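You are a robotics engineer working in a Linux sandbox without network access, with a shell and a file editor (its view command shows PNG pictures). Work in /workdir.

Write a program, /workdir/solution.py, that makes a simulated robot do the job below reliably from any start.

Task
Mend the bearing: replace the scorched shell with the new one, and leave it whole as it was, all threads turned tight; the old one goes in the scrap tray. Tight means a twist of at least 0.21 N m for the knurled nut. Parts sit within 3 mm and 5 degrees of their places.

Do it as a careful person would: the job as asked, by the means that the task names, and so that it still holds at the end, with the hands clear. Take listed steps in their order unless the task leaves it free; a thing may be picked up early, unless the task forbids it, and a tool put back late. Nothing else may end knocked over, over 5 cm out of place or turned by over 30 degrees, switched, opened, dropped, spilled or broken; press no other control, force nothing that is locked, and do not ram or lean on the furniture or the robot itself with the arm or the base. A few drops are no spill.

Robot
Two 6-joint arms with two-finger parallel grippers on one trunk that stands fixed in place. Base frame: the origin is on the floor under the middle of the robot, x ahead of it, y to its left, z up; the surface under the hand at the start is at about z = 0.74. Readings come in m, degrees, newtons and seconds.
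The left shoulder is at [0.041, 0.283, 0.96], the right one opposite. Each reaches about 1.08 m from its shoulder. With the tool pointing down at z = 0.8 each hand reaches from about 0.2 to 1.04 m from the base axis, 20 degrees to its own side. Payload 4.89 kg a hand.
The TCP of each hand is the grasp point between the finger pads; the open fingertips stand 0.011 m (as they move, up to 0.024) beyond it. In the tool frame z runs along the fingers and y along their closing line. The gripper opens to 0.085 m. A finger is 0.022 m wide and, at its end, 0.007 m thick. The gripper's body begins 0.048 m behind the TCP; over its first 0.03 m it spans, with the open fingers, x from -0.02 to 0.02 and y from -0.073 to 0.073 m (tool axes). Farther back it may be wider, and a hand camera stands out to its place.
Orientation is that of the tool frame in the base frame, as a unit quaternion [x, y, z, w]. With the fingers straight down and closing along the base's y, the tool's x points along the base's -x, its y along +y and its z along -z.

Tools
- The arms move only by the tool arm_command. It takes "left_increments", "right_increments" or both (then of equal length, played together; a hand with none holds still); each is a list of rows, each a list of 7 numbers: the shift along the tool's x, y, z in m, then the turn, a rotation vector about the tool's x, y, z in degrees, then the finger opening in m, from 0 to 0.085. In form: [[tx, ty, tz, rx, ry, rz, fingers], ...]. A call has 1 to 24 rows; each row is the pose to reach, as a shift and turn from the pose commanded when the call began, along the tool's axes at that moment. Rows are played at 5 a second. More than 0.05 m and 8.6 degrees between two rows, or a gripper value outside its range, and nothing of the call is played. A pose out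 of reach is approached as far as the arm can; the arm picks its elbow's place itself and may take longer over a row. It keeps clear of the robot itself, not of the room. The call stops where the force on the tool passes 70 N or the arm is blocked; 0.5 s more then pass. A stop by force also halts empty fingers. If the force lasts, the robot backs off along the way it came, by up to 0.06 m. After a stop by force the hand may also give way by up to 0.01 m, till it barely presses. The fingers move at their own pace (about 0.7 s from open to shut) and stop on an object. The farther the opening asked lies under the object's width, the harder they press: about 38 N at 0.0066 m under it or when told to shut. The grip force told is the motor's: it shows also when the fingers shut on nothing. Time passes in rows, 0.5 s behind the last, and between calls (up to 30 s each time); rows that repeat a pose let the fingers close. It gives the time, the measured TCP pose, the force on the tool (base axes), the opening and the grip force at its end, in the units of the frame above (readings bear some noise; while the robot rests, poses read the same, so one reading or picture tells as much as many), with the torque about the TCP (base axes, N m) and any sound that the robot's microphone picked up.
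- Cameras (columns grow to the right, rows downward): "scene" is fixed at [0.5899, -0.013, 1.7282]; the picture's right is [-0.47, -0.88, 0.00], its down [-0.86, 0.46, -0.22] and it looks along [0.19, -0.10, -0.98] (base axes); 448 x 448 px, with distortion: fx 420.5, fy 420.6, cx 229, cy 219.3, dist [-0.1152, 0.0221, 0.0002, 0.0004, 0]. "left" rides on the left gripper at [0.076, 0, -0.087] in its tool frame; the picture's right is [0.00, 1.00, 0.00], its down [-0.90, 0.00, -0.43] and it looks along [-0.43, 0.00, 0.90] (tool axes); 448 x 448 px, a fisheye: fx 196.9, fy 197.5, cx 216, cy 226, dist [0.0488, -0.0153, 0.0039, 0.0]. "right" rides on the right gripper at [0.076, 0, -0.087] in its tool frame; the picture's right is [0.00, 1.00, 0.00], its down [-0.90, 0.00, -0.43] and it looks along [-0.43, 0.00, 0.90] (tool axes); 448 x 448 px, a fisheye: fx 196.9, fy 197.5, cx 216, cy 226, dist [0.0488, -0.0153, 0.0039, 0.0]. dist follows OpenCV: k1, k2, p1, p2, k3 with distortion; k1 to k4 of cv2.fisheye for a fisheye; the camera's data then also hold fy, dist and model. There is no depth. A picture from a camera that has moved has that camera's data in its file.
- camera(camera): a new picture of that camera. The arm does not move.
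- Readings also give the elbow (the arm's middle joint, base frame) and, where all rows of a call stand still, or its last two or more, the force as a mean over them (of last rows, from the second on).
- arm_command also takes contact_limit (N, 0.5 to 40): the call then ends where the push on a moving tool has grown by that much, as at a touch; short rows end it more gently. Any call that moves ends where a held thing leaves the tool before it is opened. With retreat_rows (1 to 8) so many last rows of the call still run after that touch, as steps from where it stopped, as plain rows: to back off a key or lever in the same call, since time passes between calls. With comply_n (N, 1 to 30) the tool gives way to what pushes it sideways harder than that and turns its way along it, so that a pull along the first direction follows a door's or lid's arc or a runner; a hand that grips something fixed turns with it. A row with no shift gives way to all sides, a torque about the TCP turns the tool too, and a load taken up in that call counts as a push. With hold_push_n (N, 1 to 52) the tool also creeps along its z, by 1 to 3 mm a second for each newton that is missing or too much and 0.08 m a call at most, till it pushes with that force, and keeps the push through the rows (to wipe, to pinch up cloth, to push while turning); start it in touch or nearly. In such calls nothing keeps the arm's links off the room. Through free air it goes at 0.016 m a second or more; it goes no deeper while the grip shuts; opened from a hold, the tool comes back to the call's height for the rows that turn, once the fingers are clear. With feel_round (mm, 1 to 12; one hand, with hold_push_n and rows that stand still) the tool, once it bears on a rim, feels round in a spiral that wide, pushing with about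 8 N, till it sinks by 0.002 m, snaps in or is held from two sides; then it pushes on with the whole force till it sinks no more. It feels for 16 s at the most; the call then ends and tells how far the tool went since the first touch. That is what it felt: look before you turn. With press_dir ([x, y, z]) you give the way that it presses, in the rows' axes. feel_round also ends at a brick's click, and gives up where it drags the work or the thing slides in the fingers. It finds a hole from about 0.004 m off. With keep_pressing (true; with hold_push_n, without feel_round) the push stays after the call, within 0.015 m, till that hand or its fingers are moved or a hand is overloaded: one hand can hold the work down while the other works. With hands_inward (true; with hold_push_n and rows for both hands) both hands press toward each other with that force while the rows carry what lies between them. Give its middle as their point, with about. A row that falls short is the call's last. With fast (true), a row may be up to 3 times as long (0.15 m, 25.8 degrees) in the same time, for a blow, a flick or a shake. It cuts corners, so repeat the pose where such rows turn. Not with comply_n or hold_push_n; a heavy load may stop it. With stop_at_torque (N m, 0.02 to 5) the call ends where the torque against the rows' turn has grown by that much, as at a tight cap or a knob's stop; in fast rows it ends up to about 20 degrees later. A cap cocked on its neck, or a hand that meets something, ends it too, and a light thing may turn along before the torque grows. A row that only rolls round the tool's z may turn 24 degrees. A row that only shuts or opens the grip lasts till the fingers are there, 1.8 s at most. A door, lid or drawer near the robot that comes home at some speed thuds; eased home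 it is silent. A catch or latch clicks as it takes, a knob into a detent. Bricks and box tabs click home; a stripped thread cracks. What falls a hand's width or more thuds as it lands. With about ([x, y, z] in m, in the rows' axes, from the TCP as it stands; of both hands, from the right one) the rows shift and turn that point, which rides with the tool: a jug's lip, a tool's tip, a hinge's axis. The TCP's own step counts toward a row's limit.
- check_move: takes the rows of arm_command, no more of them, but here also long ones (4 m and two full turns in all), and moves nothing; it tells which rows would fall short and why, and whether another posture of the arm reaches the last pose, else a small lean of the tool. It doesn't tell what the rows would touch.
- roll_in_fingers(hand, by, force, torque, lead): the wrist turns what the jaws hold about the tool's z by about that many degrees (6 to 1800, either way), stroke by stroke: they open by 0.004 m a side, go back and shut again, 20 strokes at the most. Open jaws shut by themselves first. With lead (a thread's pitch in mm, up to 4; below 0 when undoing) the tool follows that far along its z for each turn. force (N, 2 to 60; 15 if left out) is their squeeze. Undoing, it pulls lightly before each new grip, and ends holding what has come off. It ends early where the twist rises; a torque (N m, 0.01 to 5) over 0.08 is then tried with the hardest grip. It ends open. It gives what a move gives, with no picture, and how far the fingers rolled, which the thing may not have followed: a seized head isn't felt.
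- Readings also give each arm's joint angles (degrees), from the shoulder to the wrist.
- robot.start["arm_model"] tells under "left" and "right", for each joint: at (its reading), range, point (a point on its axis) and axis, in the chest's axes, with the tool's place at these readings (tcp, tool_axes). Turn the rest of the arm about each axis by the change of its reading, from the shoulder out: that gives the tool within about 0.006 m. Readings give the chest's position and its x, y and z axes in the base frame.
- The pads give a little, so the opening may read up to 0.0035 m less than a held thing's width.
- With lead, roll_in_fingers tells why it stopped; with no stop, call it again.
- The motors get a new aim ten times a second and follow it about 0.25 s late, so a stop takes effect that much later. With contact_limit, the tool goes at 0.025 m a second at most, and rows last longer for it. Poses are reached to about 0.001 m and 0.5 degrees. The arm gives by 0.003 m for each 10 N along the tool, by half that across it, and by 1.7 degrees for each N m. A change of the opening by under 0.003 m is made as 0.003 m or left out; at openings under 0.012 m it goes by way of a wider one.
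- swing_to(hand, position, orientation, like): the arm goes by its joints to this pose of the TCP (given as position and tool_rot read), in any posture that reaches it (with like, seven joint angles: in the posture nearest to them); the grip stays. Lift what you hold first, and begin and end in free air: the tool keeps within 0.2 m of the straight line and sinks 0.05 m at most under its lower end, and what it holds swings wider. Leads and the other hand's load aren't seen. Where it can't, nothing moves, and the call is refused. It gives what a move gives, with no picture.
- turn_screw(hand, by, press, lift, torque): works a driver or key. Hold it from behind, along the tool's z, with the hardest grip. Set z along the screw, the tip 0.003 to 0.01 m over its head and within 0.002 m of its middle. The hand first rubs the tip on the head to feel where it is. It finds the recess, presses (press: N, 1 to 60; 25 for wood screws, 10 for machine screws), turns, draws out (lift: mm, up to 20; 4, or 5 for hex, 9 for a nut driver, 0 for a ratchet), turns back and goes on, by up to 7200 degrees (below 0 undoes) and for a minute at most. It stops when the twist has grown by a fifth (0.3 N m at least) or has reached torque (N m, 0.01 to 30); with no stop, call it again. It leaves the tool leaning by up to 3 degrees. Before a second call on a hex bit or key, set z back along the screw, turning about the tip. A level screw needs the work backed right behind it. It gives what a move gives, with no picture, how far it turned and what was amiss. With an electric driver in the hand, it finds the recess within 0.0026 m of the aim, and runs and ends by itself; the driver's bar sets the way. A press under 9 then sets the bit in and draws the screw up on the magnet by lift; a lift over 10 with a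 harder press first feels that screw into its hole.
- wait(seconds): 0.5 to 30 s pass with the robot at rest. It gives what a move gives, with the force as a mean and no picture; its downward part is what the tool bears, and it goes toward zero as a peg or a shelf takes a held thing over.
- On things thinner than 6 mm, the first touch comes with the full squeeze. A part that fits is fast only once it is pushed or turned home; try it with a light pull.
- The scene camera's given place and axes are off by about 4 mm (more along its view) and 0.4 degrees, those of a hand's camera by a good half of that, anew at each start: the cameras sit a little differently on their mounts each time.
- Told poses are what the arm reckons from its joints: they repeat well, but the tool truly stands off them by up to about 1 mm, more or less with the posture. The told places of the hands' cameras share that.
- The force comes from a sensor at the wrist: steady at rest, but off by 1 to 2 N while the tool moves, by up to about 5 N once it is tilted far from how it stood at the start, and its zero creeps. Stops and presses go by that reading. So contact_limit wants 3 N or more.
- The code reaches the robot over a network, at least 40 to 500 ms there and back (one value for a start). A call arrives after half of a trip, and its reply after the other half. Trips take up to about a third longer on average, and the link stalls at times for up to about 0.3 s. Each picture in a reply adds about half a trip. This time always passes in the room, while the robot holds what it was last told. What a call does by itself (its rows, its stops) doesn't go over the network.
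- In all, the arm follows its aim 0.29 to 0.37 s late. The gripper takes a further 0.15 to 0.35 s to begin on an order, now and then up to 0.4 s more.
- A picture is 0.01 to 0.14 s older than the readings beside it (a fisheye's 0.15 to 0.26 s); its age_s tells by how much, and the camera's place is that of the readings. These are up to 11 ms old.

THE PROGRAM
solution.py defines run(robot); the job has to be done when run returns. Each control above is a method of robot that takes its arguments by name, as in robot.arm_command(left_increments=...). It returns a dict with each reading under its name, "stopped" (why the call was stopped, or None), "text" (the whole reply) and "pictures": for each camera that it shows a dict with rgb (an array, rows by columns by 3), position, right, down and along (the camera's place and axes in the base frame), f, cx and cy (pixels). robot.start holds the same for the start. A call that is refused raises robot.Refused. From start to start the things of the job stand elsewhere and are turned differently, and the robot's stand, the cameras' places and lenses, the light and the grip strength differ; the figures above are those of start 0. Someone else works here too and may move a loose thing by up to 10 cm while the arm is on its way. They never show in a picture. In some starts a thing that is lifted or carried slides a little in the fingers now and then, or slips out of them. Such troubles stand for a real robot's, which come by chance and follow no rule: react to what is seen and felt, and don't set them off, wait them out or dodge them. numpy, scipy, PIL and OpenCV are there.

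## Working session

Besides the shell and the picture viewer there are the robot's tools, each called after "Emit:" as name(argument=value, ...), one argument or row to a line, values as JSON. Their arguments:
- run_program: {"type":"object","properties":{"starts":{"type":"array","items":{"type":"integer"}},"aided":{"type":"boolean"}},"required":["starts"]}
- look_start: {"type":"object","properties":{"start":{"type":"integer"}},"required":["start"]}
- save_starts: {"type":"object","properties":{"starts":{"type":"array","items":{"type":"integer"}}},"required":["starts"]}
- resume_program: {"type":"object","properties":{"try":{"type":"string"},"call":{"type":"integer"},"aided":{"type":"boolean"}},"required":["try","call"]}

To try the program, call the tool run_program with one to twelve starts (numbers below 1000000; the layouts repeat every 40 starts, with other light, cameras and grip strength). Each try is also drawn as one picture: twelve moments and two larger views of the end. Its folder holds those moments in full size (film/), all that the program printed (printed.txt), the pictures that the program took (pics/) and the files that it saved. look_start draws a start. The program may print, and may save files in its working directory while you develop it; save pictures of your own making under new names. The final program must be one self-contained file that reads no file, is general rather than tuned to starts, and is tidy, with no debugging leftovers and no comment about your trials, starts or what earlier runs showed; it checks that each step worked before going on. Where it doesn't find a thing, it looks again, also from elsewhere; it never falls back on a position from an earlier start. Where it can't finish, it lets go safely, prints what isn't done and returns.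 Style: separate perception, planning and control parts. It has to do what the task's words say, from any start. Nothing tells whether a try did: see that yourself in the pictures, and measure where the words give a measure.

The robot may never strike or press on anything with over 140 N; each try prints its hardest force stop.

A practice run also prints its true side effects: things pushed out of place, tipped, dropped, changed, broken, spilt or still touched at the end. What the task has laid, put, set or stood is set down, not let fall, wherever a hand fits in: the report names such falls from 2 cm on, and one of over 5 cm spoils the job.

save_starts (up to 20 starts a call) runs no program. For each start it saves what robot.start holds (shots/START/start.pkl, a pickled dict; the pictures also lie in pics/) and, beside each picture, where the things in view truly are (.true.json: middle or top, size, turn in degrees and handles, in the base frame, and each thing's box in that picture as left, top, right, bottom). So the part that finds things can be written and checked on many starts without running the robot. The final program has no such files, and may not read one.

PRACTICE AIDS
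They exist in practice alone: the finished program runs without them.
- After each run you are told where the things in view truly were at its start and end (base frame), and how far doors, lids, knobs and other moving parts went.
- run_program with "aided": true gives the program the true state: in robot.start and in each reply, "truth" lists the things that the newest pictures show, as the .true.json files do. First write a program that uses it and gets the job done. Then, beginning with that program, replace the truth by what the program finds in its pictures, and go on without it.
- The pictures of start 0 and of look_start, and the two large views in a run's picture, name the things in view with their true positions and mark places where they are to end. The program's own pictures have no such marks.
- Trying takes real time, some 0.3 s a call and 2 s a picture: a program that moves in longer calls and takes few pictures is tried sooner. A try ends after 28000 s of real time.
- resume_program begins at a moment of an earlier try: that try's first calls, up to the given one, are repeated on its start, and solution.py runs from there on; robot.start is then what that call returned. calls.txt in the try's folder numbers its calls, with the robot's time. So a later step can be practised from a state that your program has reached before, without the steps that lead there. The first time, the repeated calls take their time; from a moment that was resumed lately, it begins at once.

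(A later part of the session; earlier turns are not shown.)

```bash
cd /workdir; cat dev/c3.py; echo ------; cat dev/g4.py; echo -----; sed -n '/^def run/,$p' runs/008_start0/solution.py
```

```text
exec(open('dev/base.py').read())
exec(open('dev/c2.py').read().split('def geo')[0].split('\n',1)[1])
def labels(v):
    f=feats(v.image); f=f-table(f)[0]; r,y,b=f[...,0],f[...,1],f[...,2]; w=r+y; d=r-y
    L={}
    L['table']=(np.abs(w+0.01)<0.14)&(np.abs(d)<0.11)&(b>-0.6)&(b<0.27)
    L['wood']=(w>-0.12)&(w<0.25)&(d<0.03)&(b>=0.27)
    L['bronze']=(y>0.2)&(r>0.06)&(y>r)
    L['red']=(r>0.3)&(y<0.5*r)
    L['blue']=(r<-0.3)&(y<-0.33)
    L['steel']=(w<=-0.15)&~L['blue']&(b>-0.6)
    L['scorched']=(b<=-0.6)&(w>-0.22)&~L['red']&~L['bronze']
    C=dict(table=(0,90,0),wood=(200,255,255),bronze=(0,140,255),red=(0,0,255),blue=(255,0,0),steel=(200,200,200),scorched=(160,0,160))
    o=np.zeros((448,448,3),np.uint8)
    for k in L: o[L[k]]=C[k]
    return o
L7=pickle.load(open('runs/007_start0/log.pkl','rb')); L8=pickle.load(open('runs/008_start0/log.pkl','rb')); L1=pickle.load(open('runs/005_start1/log.pkl','rb'))
pics=[L7[10]['pic'],L8[15]['pic'],L1[0]['pic'],L1[-1]['pic'],start(2)['pictures']['scene'],start(26)['pictures']['scene'],start(8)['pictures']['scene'],start(18)['pictures']['right']]
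vs=[View(p) for p in pics]
grid([v.rgb[:,:,::-1] for v in vs[:4]]+[labels(v) for v in vs[:4]]+[v.rgb[:,:,::-1] for v in vs[4:]]+[labels(v) for v in vs[4:]],4)
------
exec(open('/workdir/dev/base.py').read()); exec(open('/workdir/dev/models_param.py').read())
d=dict(DIM); d.update(pickle.load(open('dev/dims.pkl','rb'))[0]); d['bore']=15.3; dict(shaft_y=60,shaft_r=17,bore=17,plate_y=30,plate_x=79,bolt_x=69,bolt_r=7.5,nip_r=6,cap_top=31,pilot_top=42,stud_top=37,hub_r=10)
mk=dict(base=base_prisms,cap=cap_prisms,nut=nut_prisms,shell=lambda d:shell_prisms(d,'x'))
L3=pickle.load(open('runs/003_start0/log.pkl','rb')); L5=pickle.load(open('runs/005_start0/log.pkl','rb')); L6=pickle.load(open('runs/006_start0/log.pkl','rb'))
MR=Estimate(np.eye(4),3,0.5); ML=Estimate(np.eye(4),3,0.5)
B=Estimate(pose((0.81,-0.01,0.786))@turn('z',-90),[2,2,0.01],0.3)
NS=Estimate(pose((0.797,-0.262,0.764))@turn('z',131),10,20)
CT=Estimate(pose((0.70,-0.22,0.74))@turn('z',180),[3,3,.3],[.3,.3,3])
N1=Estimate(pose((0.70,-0.08,0.74)),[3,3,.3],.1)
def V(p,w=0.085,m=None):
    v=View(p,m or MR); tool=v.told@inverse(pose((.076,0,-.087),Rotation.from_matrix(np.c_[(0,1,0),(-.903,0,-.4295),(-.4295,0,.903)]).as_matrix()))
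    v.blockers=[Body(Gripper(w),tool)]; return v
I=np.eye(4)
nuts=[('nut',B,shift(.042,0,.03)),('nut',B,shift(-.042,0,.03))]
asm=[('base',B,I),('shell',B,I),('cap',B,I)]
sets=[(V(L3[i]['pictures']['right']),asm+nuts) for i in (0,1,2,3,4,5,10,11,12)]
for l in L5:
    if l['tag']=='nonuts': sets.append((V(l['pic'],0.06),asm))
for i in (11,12,13,14,15,22,23,24): sets.append((V(L6[i]['pic'],L6[i]['st']['right_width']),asm[:2]))
for i in (9,10): sets.append((V(L6[i]['pic'],0.06),[('cap',CT,I)]))
for i in (4,5,7,8):
    st=L6[i]['st']; 
    if i==4: tool=pose((0.7003,-0.0195,0.9997))@turn('z',180)
    if i==5: tool=pose((0.7003,-0.0197,0.9999))@turn('z',90)
    if i>5: tool=pose((0.6997,-0.02,1.0002))@turn('z',180)
    E=Estimate(tool@shift(z=-0.0515),3,2)
    v=V(L6[i]['pic'],0.085,Estimate(np.eye(4))); v.blockers.append(Body(Gripper(0.034),tool@turn('x',180)))
    sets.append((v,[('cap',E,I)]))
L7=pickle.load(open('runs/007_start0/log.pkl','rb'))
for i in (11,12,13): sets.append((V(L7[i]['pic'],L7[i]['st']['right_width']),asm[:1]))
OS=Estimate(pose((0.702,0.0695,0.74)),[3,3,.3],[.3,.3,3])
for i in (10,11,13): sets.append((V(L7[i]['pic'],L7[i]['st']['right_width']),[('shell',OS,I)]))
best=None
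SS=Shape(shell_prisms(d,'x')); vs=[V(L3[i]['pictures']['right'],m=Estimate(pickle.load(open('dev/dims.pkl','rb'))[1])) for i in (6,7,8,9)]
for a in range(0,360,45):
    E=Estimate(pose((0.798,-0.2625,0.764))@turn((np.cos(np.radians(a)),np.sin(np.radians(a)),0),20)@turn('z',131)@shift(z=-0.0145),10,20)
    sc=fit_edges(vs,[Body(SS,E)],(8,6,4,3,2,1.5)); print(a,sc,lean(E.value))
    if best is None or sc>best[0]: best=sc,E
NS=Estimate(best[1].value,3,3)
for i in (5,6,7,8,9): sets.append((V(L3[i]['pictures']['right']),[('shell',NS,I)]))
keys=[k for k in d if k not in('table','sx','nut_top','nip_top','wing_top')]
d0=dict(d)
for it,reach in enumerate([6,4,3,3,2,2,2,1.5,1.5,1.5,1.5]):
    pass
    S={k:Shape(f(d)) for k,f in mk.items()}
    dS={}
    if it>=2:
      for key in keys:
        for k,f in mk.items():
            for dl in (1e-3,-1e-3):
                e=dict(d); e[key]+=dl
                a=np.vstack([p.starts for p in f(e)]); b=np.vstack([p.starts for p in f(d)])
                if np.array_equal(a,b) and all(p.low==q.low and p.high==q.high for p,q in zip(f(e),f(d))): break
                raw0=np.vstack([p.edges(2*MM) for p in f(d)]); raw1=np.vstack([p.edges(2*MM) for p in f(e)])
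                if len(raw0)==len(raw1) and np.abs(raw1[:,:3]-raw0[:,:3]).max()<1e-5:
                    dS[k,key]=((raw1-raw0)[:,:3]/dl)[S[k]._stands_out(raw0)]; break
    M=[]
    for v,bs in sets:
        bodies=[Body(S[k],e,o) for k,e,o in bs]
        M+=[(k,EdgeMatch(v,b,bodies,reach)) for (k,_,_),b in zip(bs,bodies)]
    U=[e for e in dict.fromkeys([m.body.estimate for _,m in M]+[m.view.mount for _,m in M]) if e.free]
    n=6*len(U); sp=np.r_[np.concatenate([e.spread for e in U]),np.ones(len(keys))*1.0]
    H=np.eye(len(sp)); g=-np.r_[np.concatenate([motion_of(inverse(e.prior)@e.value) for e in U]),[d[k]-d0[k] for k in keys]]/sp
    for k,m in M:
        r,jb,jc=m.linearised(); J=np.zeros((len(r),len(sp)))
        for e,bl in ((m.body.estimate,jb),(m.view.mount,jc)):
            if e.free: c=6*U.index(e); J[:,c:c+6]=bl
        for j,key in enumerate(keys):
            if (k,key) in dS: J[:,n+j]=(jb[:,:3]*(dS[k,key][m.chosen]@m.body.offset[:3,:3].T)).sum(1)
        J*=sp; w=m.strength/(1+(r/(0.35*reach))**2)/0.5
        H+=J.T@(J*w[:,None]); g-=J.T@(r*w)
    st=np.linalg.solve(H,g)*sp
    for i,e in enumerate(U): e.value=e.value@small_motion(st[6*i:6*i+6])
    for j,k in enumerate(keys): d[k]+=st[n+j]
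    ag=np.concatenate([m.agreement() for _,m in M]); print(it,ag.mean(),fmt(MR.value),fmt(B.value))
sd=np.sqrt(np.diag(np.linalg.inv(H)))
print({k:(round(float(d[k]),2),round(float(sd[n+j]),2)) for j,k in enumerate(keys)})
pickle.dump((d,MR.value),open('dev/dims2.pkl','wb'))
ims=[overlay(v,[Body(S[k],e,o) for k,e,o in bs],4,(130,140,310,320)) for v,bs in [sets[i] for i in (-11,-9,-3,-2)]]
grid(ims,2)
-----
def run(robot):
    a = A(robot, 'right', 0.085)
    B = np.array([0.81135, -0.01058, 0.786])
    # shell
    a.go(down([0.70, 0.07, 0.87]), w=0.058); a.go(down([0.70, 0.07, 0.7815])); a.grip(0.035); a.up(0.11); a.pic('held shell', 'scorched shell')
    zs = 0.786 + 0.0415
    for dx, dy, yaw in ((0,0,0), (1,0,0), (2,0,0), (-2,0,0), (3.5,0,0), (0,2,0), (0,4,0), (0,0,3), (0,0,6)):
        print('== shell', dx, dy, yaw)
        p = B + [dx*MM, dy*MM, 0]
        a.go(down([p[0], p[1], zs + (0.05 if dx == dy == yaw == 0 else 0.025)], 90 + yaw))
        if dx == dy == yaw == 0: a.pic('shell over', 'scorched shell')
        a.go(down([p[0], p[1], zs - 0.004], 90 + yaw), step=0.003, contact_limit=8, tag='seat'); a.wait()
        a.up(0.025)
    a.go(down([B[0], B[1], zs + 0.025], 90)); a.go(down([B[0], B[1], zs - 0.004], 90), step=0.003, contact_limit=6, tag='seat')
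    a.grip(0.058); a.up(0.06); a.pic('shell in', 'scorched shell')
    # cap
    a.go(down([0.7005, -0.2199, 0.89]), w=0.03); a.go(down([0.7005, -0.2199, 0.7958])); a.grip(0.0); a.up(0.11); a.pic('held cap', 'bearing cap')
    zc = 0.786 + 0.0556
    for dx, dy, yaw in ((0,0,0), (1,0,0), (2,0,0), (-2,0,0), (0,1.5,0), (0,3,0), (0,0,2), (0,0,4)):
        print('== cap', dx, dy, yaw)
        p = B + [dx*MM, dy*MM, 0]
        a.go(down([p[0], p[1], zc + (0.055 if dx == dy == yaw == 0 else 0.046)], 90 + yaw))
        if dx == dy == yaw == 0: a.pic('cap over', 'bearing cap')
        a.go(down([p[0], p[1], zc - 0.004], 90 + yaw), step=0.004, contact_limit=12, tag='seat'); a.wait(); a.pic('cap seat', 'bearing cap')
        a.go(down([p[0], p[1], zc + 0.046], 90 + yaw))
    a.go(down([B[0], B[1], zc + 0.046], 90)); a.go(down([B[0], B[1], zc - 0.004], 90), step=0.004, contact_limit=9, tag='seat')
    a.grip(0.03); a.up(0.04); a.pic('cap in', 'bearing cap')
    # nut
    a.go(down([0.7002, -0.0797, 0.88]), w=0.042); a.go(down([0.7002, -0.0797, 0.7675])); a.grip(0.024); a.up(0.11); a.pic('held nut', 'knurled nut')
    zn = 0.8237 + 0.0275
    for dx, dy in ((0,0), (1,0), (2,0), (3,0), (0,2), (0,-3)):
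        print('== nut', dx, dy)
        p = B + [dx*MM, dy*MM - 0.042, 0]
        a.go(down([p[0], p[1], zn + (0.02 if dx == dy == 0 else 0.01)]))
        if dx == dy == 0: a.pic('nut over', 'knurled nut')
        a.go(down([p[0], p[1], zn - 0.004]), step=0.0015, contact_limit=5, tag='seat'); a.wait()
        a.up(0.012)
    p = B + [0, -0.042, 0]
    a.go(down([p[0], p[1], zn + 0.01])); a.spin(-165 - a.j6(), a.w)
    a.up(-0.014, step=0.0015, contact_limit=5, tag='seat'); a.pic('nut on', 'knurled nut')
    for k in range(9):
        r = a.spin(165 - a.j6(), 0.024, dz=0.00125*330/360, stop_at_torque=0.1); a.pic('stroke', 'knurled nut')
        if r['stopped']: break
        a.spin(-165 - a.j6(), 0.036)
    a.wait()
```

```bash
cd /workdir; grep -v '^[0-9l]\|^right\|^chest\|^stopped\|^time\|0.7, -0.139' runs/009_start0/printed.txt | cut -c1-140 | sed -n 28,100p; tail -5 runs/009_start0/calls.txt | cut -c1-200; grep -n "roll_in" runs/00*/solution.py | head
```

```text
wait     591.0 [810.2 -52.1 843.7] j6 -147.6 F [0.8, 0.5, 0.5] M [-0.27, 0.06, -0.06] w 0.0267 37.8  
      T knurled nut [0.81, -0.052, 0.824] -150.0 0 [0.816, 0.833]
grip     592.8 [810.2 -52.1 843.6] j6 -147.6 F [-0.1, 0.1, 0.8] M [0.0, 0.01, -0.01] w 0.0363 0.1  
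grip     594.4 [810.2 -52.1 843.7] j6 -147.6 F [-0.6, -0.9, 1.4] M [-0.01, 0.12, -0.03] w 0.0267 38.0  
spin     595.8 [810.2 -52.1 843.7] j6 -144.2 F [-0.1, -0.2, 0.6] M [0.06, -0.01, -0.26] w 0.0271 37.9 stopped in row 3 (right hand): the tor
wait     597.0 [810.2 -52.1 843.7] j6 -144.6 F [0.3, -0.2, 0.6] M [0.0, 0.11, -0.1] w 0.0271 38.1  
      T knurled nut [0.81, -0.052, 0.824] -153.0 0 [0.816, 0.833]
grip     598.8 [810.2 -52.1 843.7] j6 -144.6 F [-0.1, -0.3, 0.5] M [0.04, 0.0, 0.01] w 0.0363 0.1  
grip     600.4 [810.2 -52.1 843.8] j6 -144.7 F [-0.1, 0.7, 0.6] M [0.12, -0.15, 0.02] w 0.0271 37.6  
spin     601.6 [810.2 -52.1 843.7] j6 -143.2 F [0.1, -0.3, 0.5] M [-0.01, -0.08, 0.35] w 0.0271 38.0  
spin     602.8 [810.2 -52.1 843.7] j6 -141.4 F [-0.5, -0.3, 1.2] M [-0.01, 0.06, 0.41] w 0.0271 37.4  
spin     604.1 [810.1 -52.1 843.7] j6 -139.6 F [0.3, -0.2, 0.4] M [0.03, -0.01, 0.49] w 0.0271 38.0  
spin     605.3 [810.1 -52.  843.7] j6 -137.5 F [0.1, -0.2, 1.0] M [-0.04, 0.14, 0.46] w 0.0271 38.0  
spin     606.5 [810.  -52.  843.7] j6 -135.5 F [-0.4, -0.2, 0.8] M [-0.03, 0.11, 0.49] w 0.0271 38.0  
spin     607.7 [810.  -52.  843.7] j6 -133.5 F [0.0, -0.3, 0.9] M [0.0, 0.04, 0.46] w 0.0277 37.8  
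spin     608.9 [809.7 -51.9 843.9] j6 -131.4 F [0.5, 0.3, 0.4] M [0.06, -0.05, 0.39] w 0.0277 38.2  
spin     610.1 [809.7 -51.8 843.8] j6 -129.5 F [1.3, 0.3, 0.4] M [-0.02, 0.09, 0.4] w 0.0277 37.8  
      T knurled nut [0.81, -0.052, 0.824] -160.0 0 [0.816, 0.833]
spin     613.2 [809.9 -51.7 843.6] j6 -89.2 F [-1.3, -0.1, 1.0] M [0.06, -0.05, 0.21] w 0.0281 37.6  
wait     614.4 [809.9 -51.7 843.6] j6 -89.0 F [0.8, 0.5, 0.2] M [-0.08, 0.23, 0.06] w 0.0281 37.8  
      T knurled nut [0.81, -0.052, 0.824] -161.0 0 [0.816, 0.833]
 0.0281
grip     616.1 [809.9 -51.7 843.6] j6 -88.9 F [-0.3, 0.0, 0.1] M [0.01, -0.02, 0.01] w 0.036 0.1  
grip     617.7 [809.9 -51.7 843.6] j6 -88.9 F [1.2, 0.7, 0.3] M [-0.09, 0.19, -0.01] w 0.0281 37.5  
spin     619.0 [809.9 -51.7 843.5] j6 -90.1 F [0.2, -0.3, 0.8] M [-0.01, -0.05, -0.28] w 0.0281 38.2  
spin     620.2 [809.9 -51.8 843.5] j6 -92.2 F [-0.8, -0.2, 1.0] M [-0.06, 0.16, -0.24] w 0.0281 37.6  
spin     621.4 [809.9 -51.8 843.5] j6 -94.3 F [-0.7, -0.2, 1.0] M [0.11, -0.14, -0.19] w 0.0281 38.2  
spin     622.6 [809.9 -51.8 843.4] j6 -96.3 F [-0.2, 0.0, 0.8] M [-0.04, 0.19, -0.15] w 0.0281 37.9  
spin     623.8 [809.9 -51.8 843.4] j6 -98.3 F [-0.3, 0.0, 0.6] M [-0.12, 0.19, -0.11] w 0.0277 38.5  
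spin     625.2 [809.9 -51.9 843.4] j6 -100.3 F [-1.5, -0.5, 0.3] M [0.04, -0.1, -0.11] w 0.0277 37.8  
spin     626.4 [809.9 -51.8 843.5] j6 -102.4 F [-0.2, -0.2, 0.4] M [0.05, -0.12, -0.12] w 0.0277 37.9  
spin     627.8 [809.9 -51.8 843.4] j6 -104.4 F [-0.7, 0.1, 0.4] M [-0.02, -0.13, 0.0] w 0.0271 37.6  
spin     629.0 [809.9 -51.9 843.4] j6 -106.2 F [-0.4, 0.0, 1.5] M [-0.11, 0.18, -0.09] w 0.0271 37.8  
spin     630.2 [809.9 -51.9 843.4] j6 -108.2 F [-0.1, -0.4, 0.8] M [-0.02, 0.08, -0.23] w 0.0271 37.9  
      T knurled nut [0.81, -0.052, 0.824] -159.0 0 [0.816, 0.833]
367 626.4 s arm_command
368 627.8 s arm_command
369 629.0 s arm_command
370 630.2 s arm_command
371 630.4 s camera
runs/004_start0/solution.py:41:        return s.up(s.r.roll_in_fingers(hand=s.h,**kw),'roll')
runs/005_start0/solution.py:41:        return s.up(s.r.roll_in_fingers(hand=s.h,**kw),'roll')
runs/005_start1/solution.py:41:        return s.up(s.r.roll_in_fingers(hand=s.h,**kw),'roll')
runs/006_start0/solution.py:41:        return s.up(s.r.roll_in_fingers(hand=s.h,**kw),'roll')
runs/007_start0/solution.py:41:        return s.up(s.r.roll_in_fingers(hand=s.h,**kw),'roll')
```

```bash
cd /workdir; cut -c1-260 runs/004_start0/printed.txt | head -50
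```

```text
[{'name': 'new shell', 'centre': [0.797, -0.262, 0.764], 'size': [0.05, 0.045, 0.029], 'yaw': 131.0, 'tilt': 20, 'foot_top_z': [0.74, 0.788]}, {'name': 'bearing cap', 'centre': [0.81, -0.01, 0.808], 'size': [0.112, 0.035, 0.045], 'yaw': -90.0, 'tilt': 0, 'foot
go 2.3 [0.6998, -0.1201, 0.8498] [0.0, 1.0, -0.001, 0.0] F [-0.4, -0.2, 0.0] M [0.02, -0.05, 0.01] w 0.0851 0.0 None {}
go 3.7 [0.6999, -0.1202, 0.775] [0.0, 1.0, -0.001, 0.0] F [-0.1, -0.4, 0.2] M [0.07, 0.02, 0.01] w 0.0851 0.0 None {}
wait 4.9 [0.6998, -0.1202, 0.7749] [0.0, 1.0, 0.0, 0.0] F [-0.2, -0.3, 0.3] M [0.05, 0.01, 0.02] w 0.0851 0.0 None {}
go 9.0 [0.7006, -0.1199, 0.7506] [0.0, 1.0, 0.0, 0.0] F [-0.4, 0.2, 0.8] M [0.0, -0.03, 0.01] w 0.0851 0.3 stopped in row 15 (right hand): the force on the tool changed by as much as was asked; the commanded pose now lies on the row's line, as far along as the
wait 10.1 [0.7006, -0.1199, 0.7506] [0.0, 1.0, 0.0, 0.0] F [-0.5, 0.2, 0.5] M [-0.01, -0.05, 0.01] w 0.0851 0.5 None {}
go 11.3 [0.7001, -0.12, 0.766] [0.0, 1.0, 0.0, 0.0] F [-0.4, 0.1, 0.2] M [-0.02, -0.04, 0.0] w 0.0851 0.0 None {}
go 12.5 [0.7, -0.1201, 0.774] [0.0, 1.0, 0.0, 0.0] F [-0.3, 0.1, 0.1] M [-0.01, -0.01, 0.0] w 0.0604 0.0 None {}
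wait 13.7 [0.7, -0.1201, 0.774] [0.0, 1.0, 0.0, 0.0] F [-0.3, 0.1, 0.0] M [-0.02, -0.02, 0.0] w 0.0604 0.0 None {}
go 16.8 [0.7004, -0.1201, 0.7589] [0.0, 1.0, 0.0, 0.0] F [-0.1, 0.3, 1.3] M [-0.03, 0.05, 0.01] w 0.0604 0.1 stopped in row 10 (right hand): the force on the tool changed by as much as was asked; the commanded pose now lies on the row's line, as far along as t
wait 18.0 [0.7004, -0.1201, 0.7589] [0.0, 1.0, 0.0, 0.0] F [0.3, 0.4, 0.7] M [-0.03, 0.08, 0.03] w 0.0604 0.1 None {}
go 19.2 [0.7001, -0.1199, 0.7734] [0.0, 1.0, 0.0, 0.0] F [-0.3, 0.3, -0.2] M [-0.02, -0.01, 0.02] w 0.0604 0.1 None {}
go 21.0 [0.7, -0.12, 0.7752] [0.0, 1.0, 0.0, 0.0] F [-0.9, 0.3, 0.1] M [-0.04, -0.1, 0.02] w 0.0452 0.0 None {}
wait 22.2 [0.7, -0.12, 0.7752] [0.0, 1.0, 0.0, 0.0] F [-0.5, 0.2, 0.1] M [-0.03, -0.04, 0.02] w 0.0452 0.1 None {}
go 25.1 [0.7003, -0.12, 0.7617] [0.0, 1.0, 0.0, 0.0] F [-0.5, 0.1, 1.0] M [-0.01, -0.02, 0.02] w 0.0452 0.0 stopped in row 9 (right hand): the force on the tool changed by as much as was asked; the commanded pose now lies on the row's line, as far along as the
wait 26.3 [0.7003, -0.1199, 0.7617] [0.0, 1.0, 0.0, 0.0] F [-0.4, 0.2, 0.1] M [-0.02, -0.03, 0.02] w 0.0452 0.0 None {}
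go 27.5 [0.7001, -0.1201, 0.7758] [0.0, 1.0, 0.0, 0.0] F [-0.4, 0.3, 0.0] M [-0.03, -0.03, -0.01] w 0.0452 0.1 None {}
go 29.1 [0.7001, -0.1201, 0.7759] [0.0, 1.0, 0.0, 0.0] F [-0.6, 0.4, 0.0] M [-0.05, -0.06, -0.01] w 0.0353 0.0 None {}
wait 30.3 [0.7001, -0.1201, 0.7759] [0.0, 1.0, 0.0, 0.0] F [-0.7, 0.6, 0.1] M [-0.08, -0.07, -0.01] w 0.0353 0.0 None {}
go 33.2 [0.7002, -0.1199, 0.7631] [0.0, 1.0, 0.0, 0.0] F [-0.6, 0.3, 1.1] M [-0.03, -0.05, 0.04] w 0.0353 0.0 stopped in row 10 (right hand): the force on the tool changed by as much as was asked; the commanded pose now lies on the row's line, as far along as 
wait 34.4 [0.7003, -0.1199, 0.7631] [0.0, 1.0, 0.0, 0.0] F [-0.5, 0.0, 0.7] M [0.02, -0.05, 0.03] w 0.0353 0.0 None {}
go 35.6 [0.6995, -0.1197, 0.7778] [0.0, 1.0, 0.0, 0.0] F [-0.5, 0.0, 0.1] M [0.0, -0.05, -0.01] w 0.0353 0.1 None {}
go 37.4 [0.7004, -0.1199, 0.7755] [0.0, 1.0, 0.0, 0.0] F [-0.6, -0.1, 0.4] M [0.01, -0.07, 0.0] w 0.0284 0.1 None {}
wait 38.6 [0.7004, -0.1199, 0.7754] [0.0, 1.0, 0.0, 0.0] F [-0.5, 0.1, 0.3] M [-0.02, -0.06, 0.0] w 0.0284 0.1 None {}
go 41.2 [0.7008, -0.1201, 0.7634] [0.0, 1.0, 0.0, 0.0] F [-0.8, -0.1, 1.0] M [0.02, -0.08, 0.03] w 0.0284 0.1 stopped in row 8 (right hand): the force on the tool changed by as much as was asked; the commanded pose now lies on the row's line, as far along as t
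wait 42.4 [0.7009, -0.1201, 0.7634] [0.0, 1.0, 0.0, 0.0] F [-0.8, -0.2, 0.4] M [0.02, -0.09, 0.03] w 0.0284 0.0 None {}
go 43.6 [0.7003, -0.12, 0.7782] [0.0, 1.0, 0.0, 0.0] F [0.0, 0.4, 0.2] M [-0.04, 0.01, 0.0] w 0.0284 0.1 None {}
go 44.8 [0.7003, -0.1199, 0.7751] [0.0, 1.0, 0.0, 0.0] F [-0.4, -0.1, 0.0] M [0.01, -0.04, 0.02] w 0.0 27.8 None {}
wait 46.0 [0.7003, -0.1199, 0.7752] [0.0, 1.0, 0.0, 0.0] F [-0.4, 0.1, 0.1] M [-0.01, -0.04, 0.03] w 0.0 28.2 None {}
go 48.6 [0.6997, -0.1201, 0.7638] [0.0, 1.0, -0.001, 0.0] F [-0.6, 0.3, 1.1] M [-0.02, -0.04, 0.02] w 0.0 28.2 stopped in row 8 (right hand): the force on the tool changed by as much as was asked; the commanded pose now lies on the row's line, as far along as 
wait 49.8 [0.6997, -0.1201, 0.7638] [0.0, 1.0, 0.0, 0.0] F [-0.3, 0.0, 0.5] M [-0.01, -0.02, 0.02] w 0.0 28.6 None {}
go 51.0 [0.6997, -0.1201, 0.7782] [0.0, 1.0, 0.0, 0.0] F [-0.7, -0.3, 0.1] M [0.05, -0.09, -0.01] w 0.0 28.3 None {}
go 52.9 [0.7001, -0.1203, 0.9005] [0.0, 1.0, 0.0, 0.001] F [-0.4, 0.1, 0.0] M [-0.01, -0.04, -0.01] w 0.0449 0.1 None {}
go 54.7 [0.81, -0.0517, 0.8994] [0.0, 1.0, -0.001, 0.0] F [-0.2, 0.0, -0.2] M [0.0, -0.02, 0.02] w 0.0449 0.0 None {}
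wait 55.9 [0.81, -0.0518, 0.8998] [0.0, 1.0, 0.0, 0.001] F [-0.1, 0.1, 0.0] M [-0.03, 0.0, 0.02] w 0.0449 0.1 None {}
go 58.4 [0.8099, -0.0524, 0.8471] [0.0, 1.0, 0.002, -0.003] F [-0.4, 0.1, 0.0] M [0.0, -0.03, 0.02] w 0.0449 0.1 None {}
wait 59.5 [0.81, -0.0524, 0.8473] [0.0, 1.0, 0.002, -0.003] F [-0.2, 0.3, 0.1] M [-0.04, 0.0, 0.02] w 0.0449 0.2 None {}
grip 62.3 [0.81, -0.0522, 0.8473] [0.0, 1.0, 0.003, -0.003] F [-0.3, 0.2, 0.2] M [-0.01, -0.03, 0.02] w 0.0281 37.0 None {}
   T {'name': 'knurled nut', 'centre': [0.81, 0.032, 0.824], 'size': [0.028, 0.028, 0.017], 'yaw': -90.0, 'tilt': 0, 'foot_top_z': [0.816, 0.833]}
   T {'name': 'knurled nut', 'centre': [0.81, -0.052, 0.824], 'size': [0.028, 0.028, 0.017], 'yaw': -90.0, 'tilt': 0, 'foot_top_z': [0.816, 0.833]}
roll 128.6 [0.81, -0.0523, 0.85] [0.001, 1.0, 0.007, -0.006] F [-0.5, -0.1, 0.3] M [0.01, -0.05, 0.0] w 0.0419 0.1 None {'fingers rolled': -720.0, 'strokes': 6}
time: 128.6
left_position: [0.6183, 0.2076, 1.0495]
left_tool_rot: [0.0, 1.0, 0.0, 0.0]
left_wrist_force: [0.1, 0.5, -0.1]
left_mean force: [0.35, 0.34, -0.08]
left_moment: [-0.07, 0.02, 0.0]
left_width: 0.0851
left_grip_force: 0.0
left_joint angles: [7.9, 13.4, 0.0, 88.6, 102.1, 90.0, 7.9]
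```

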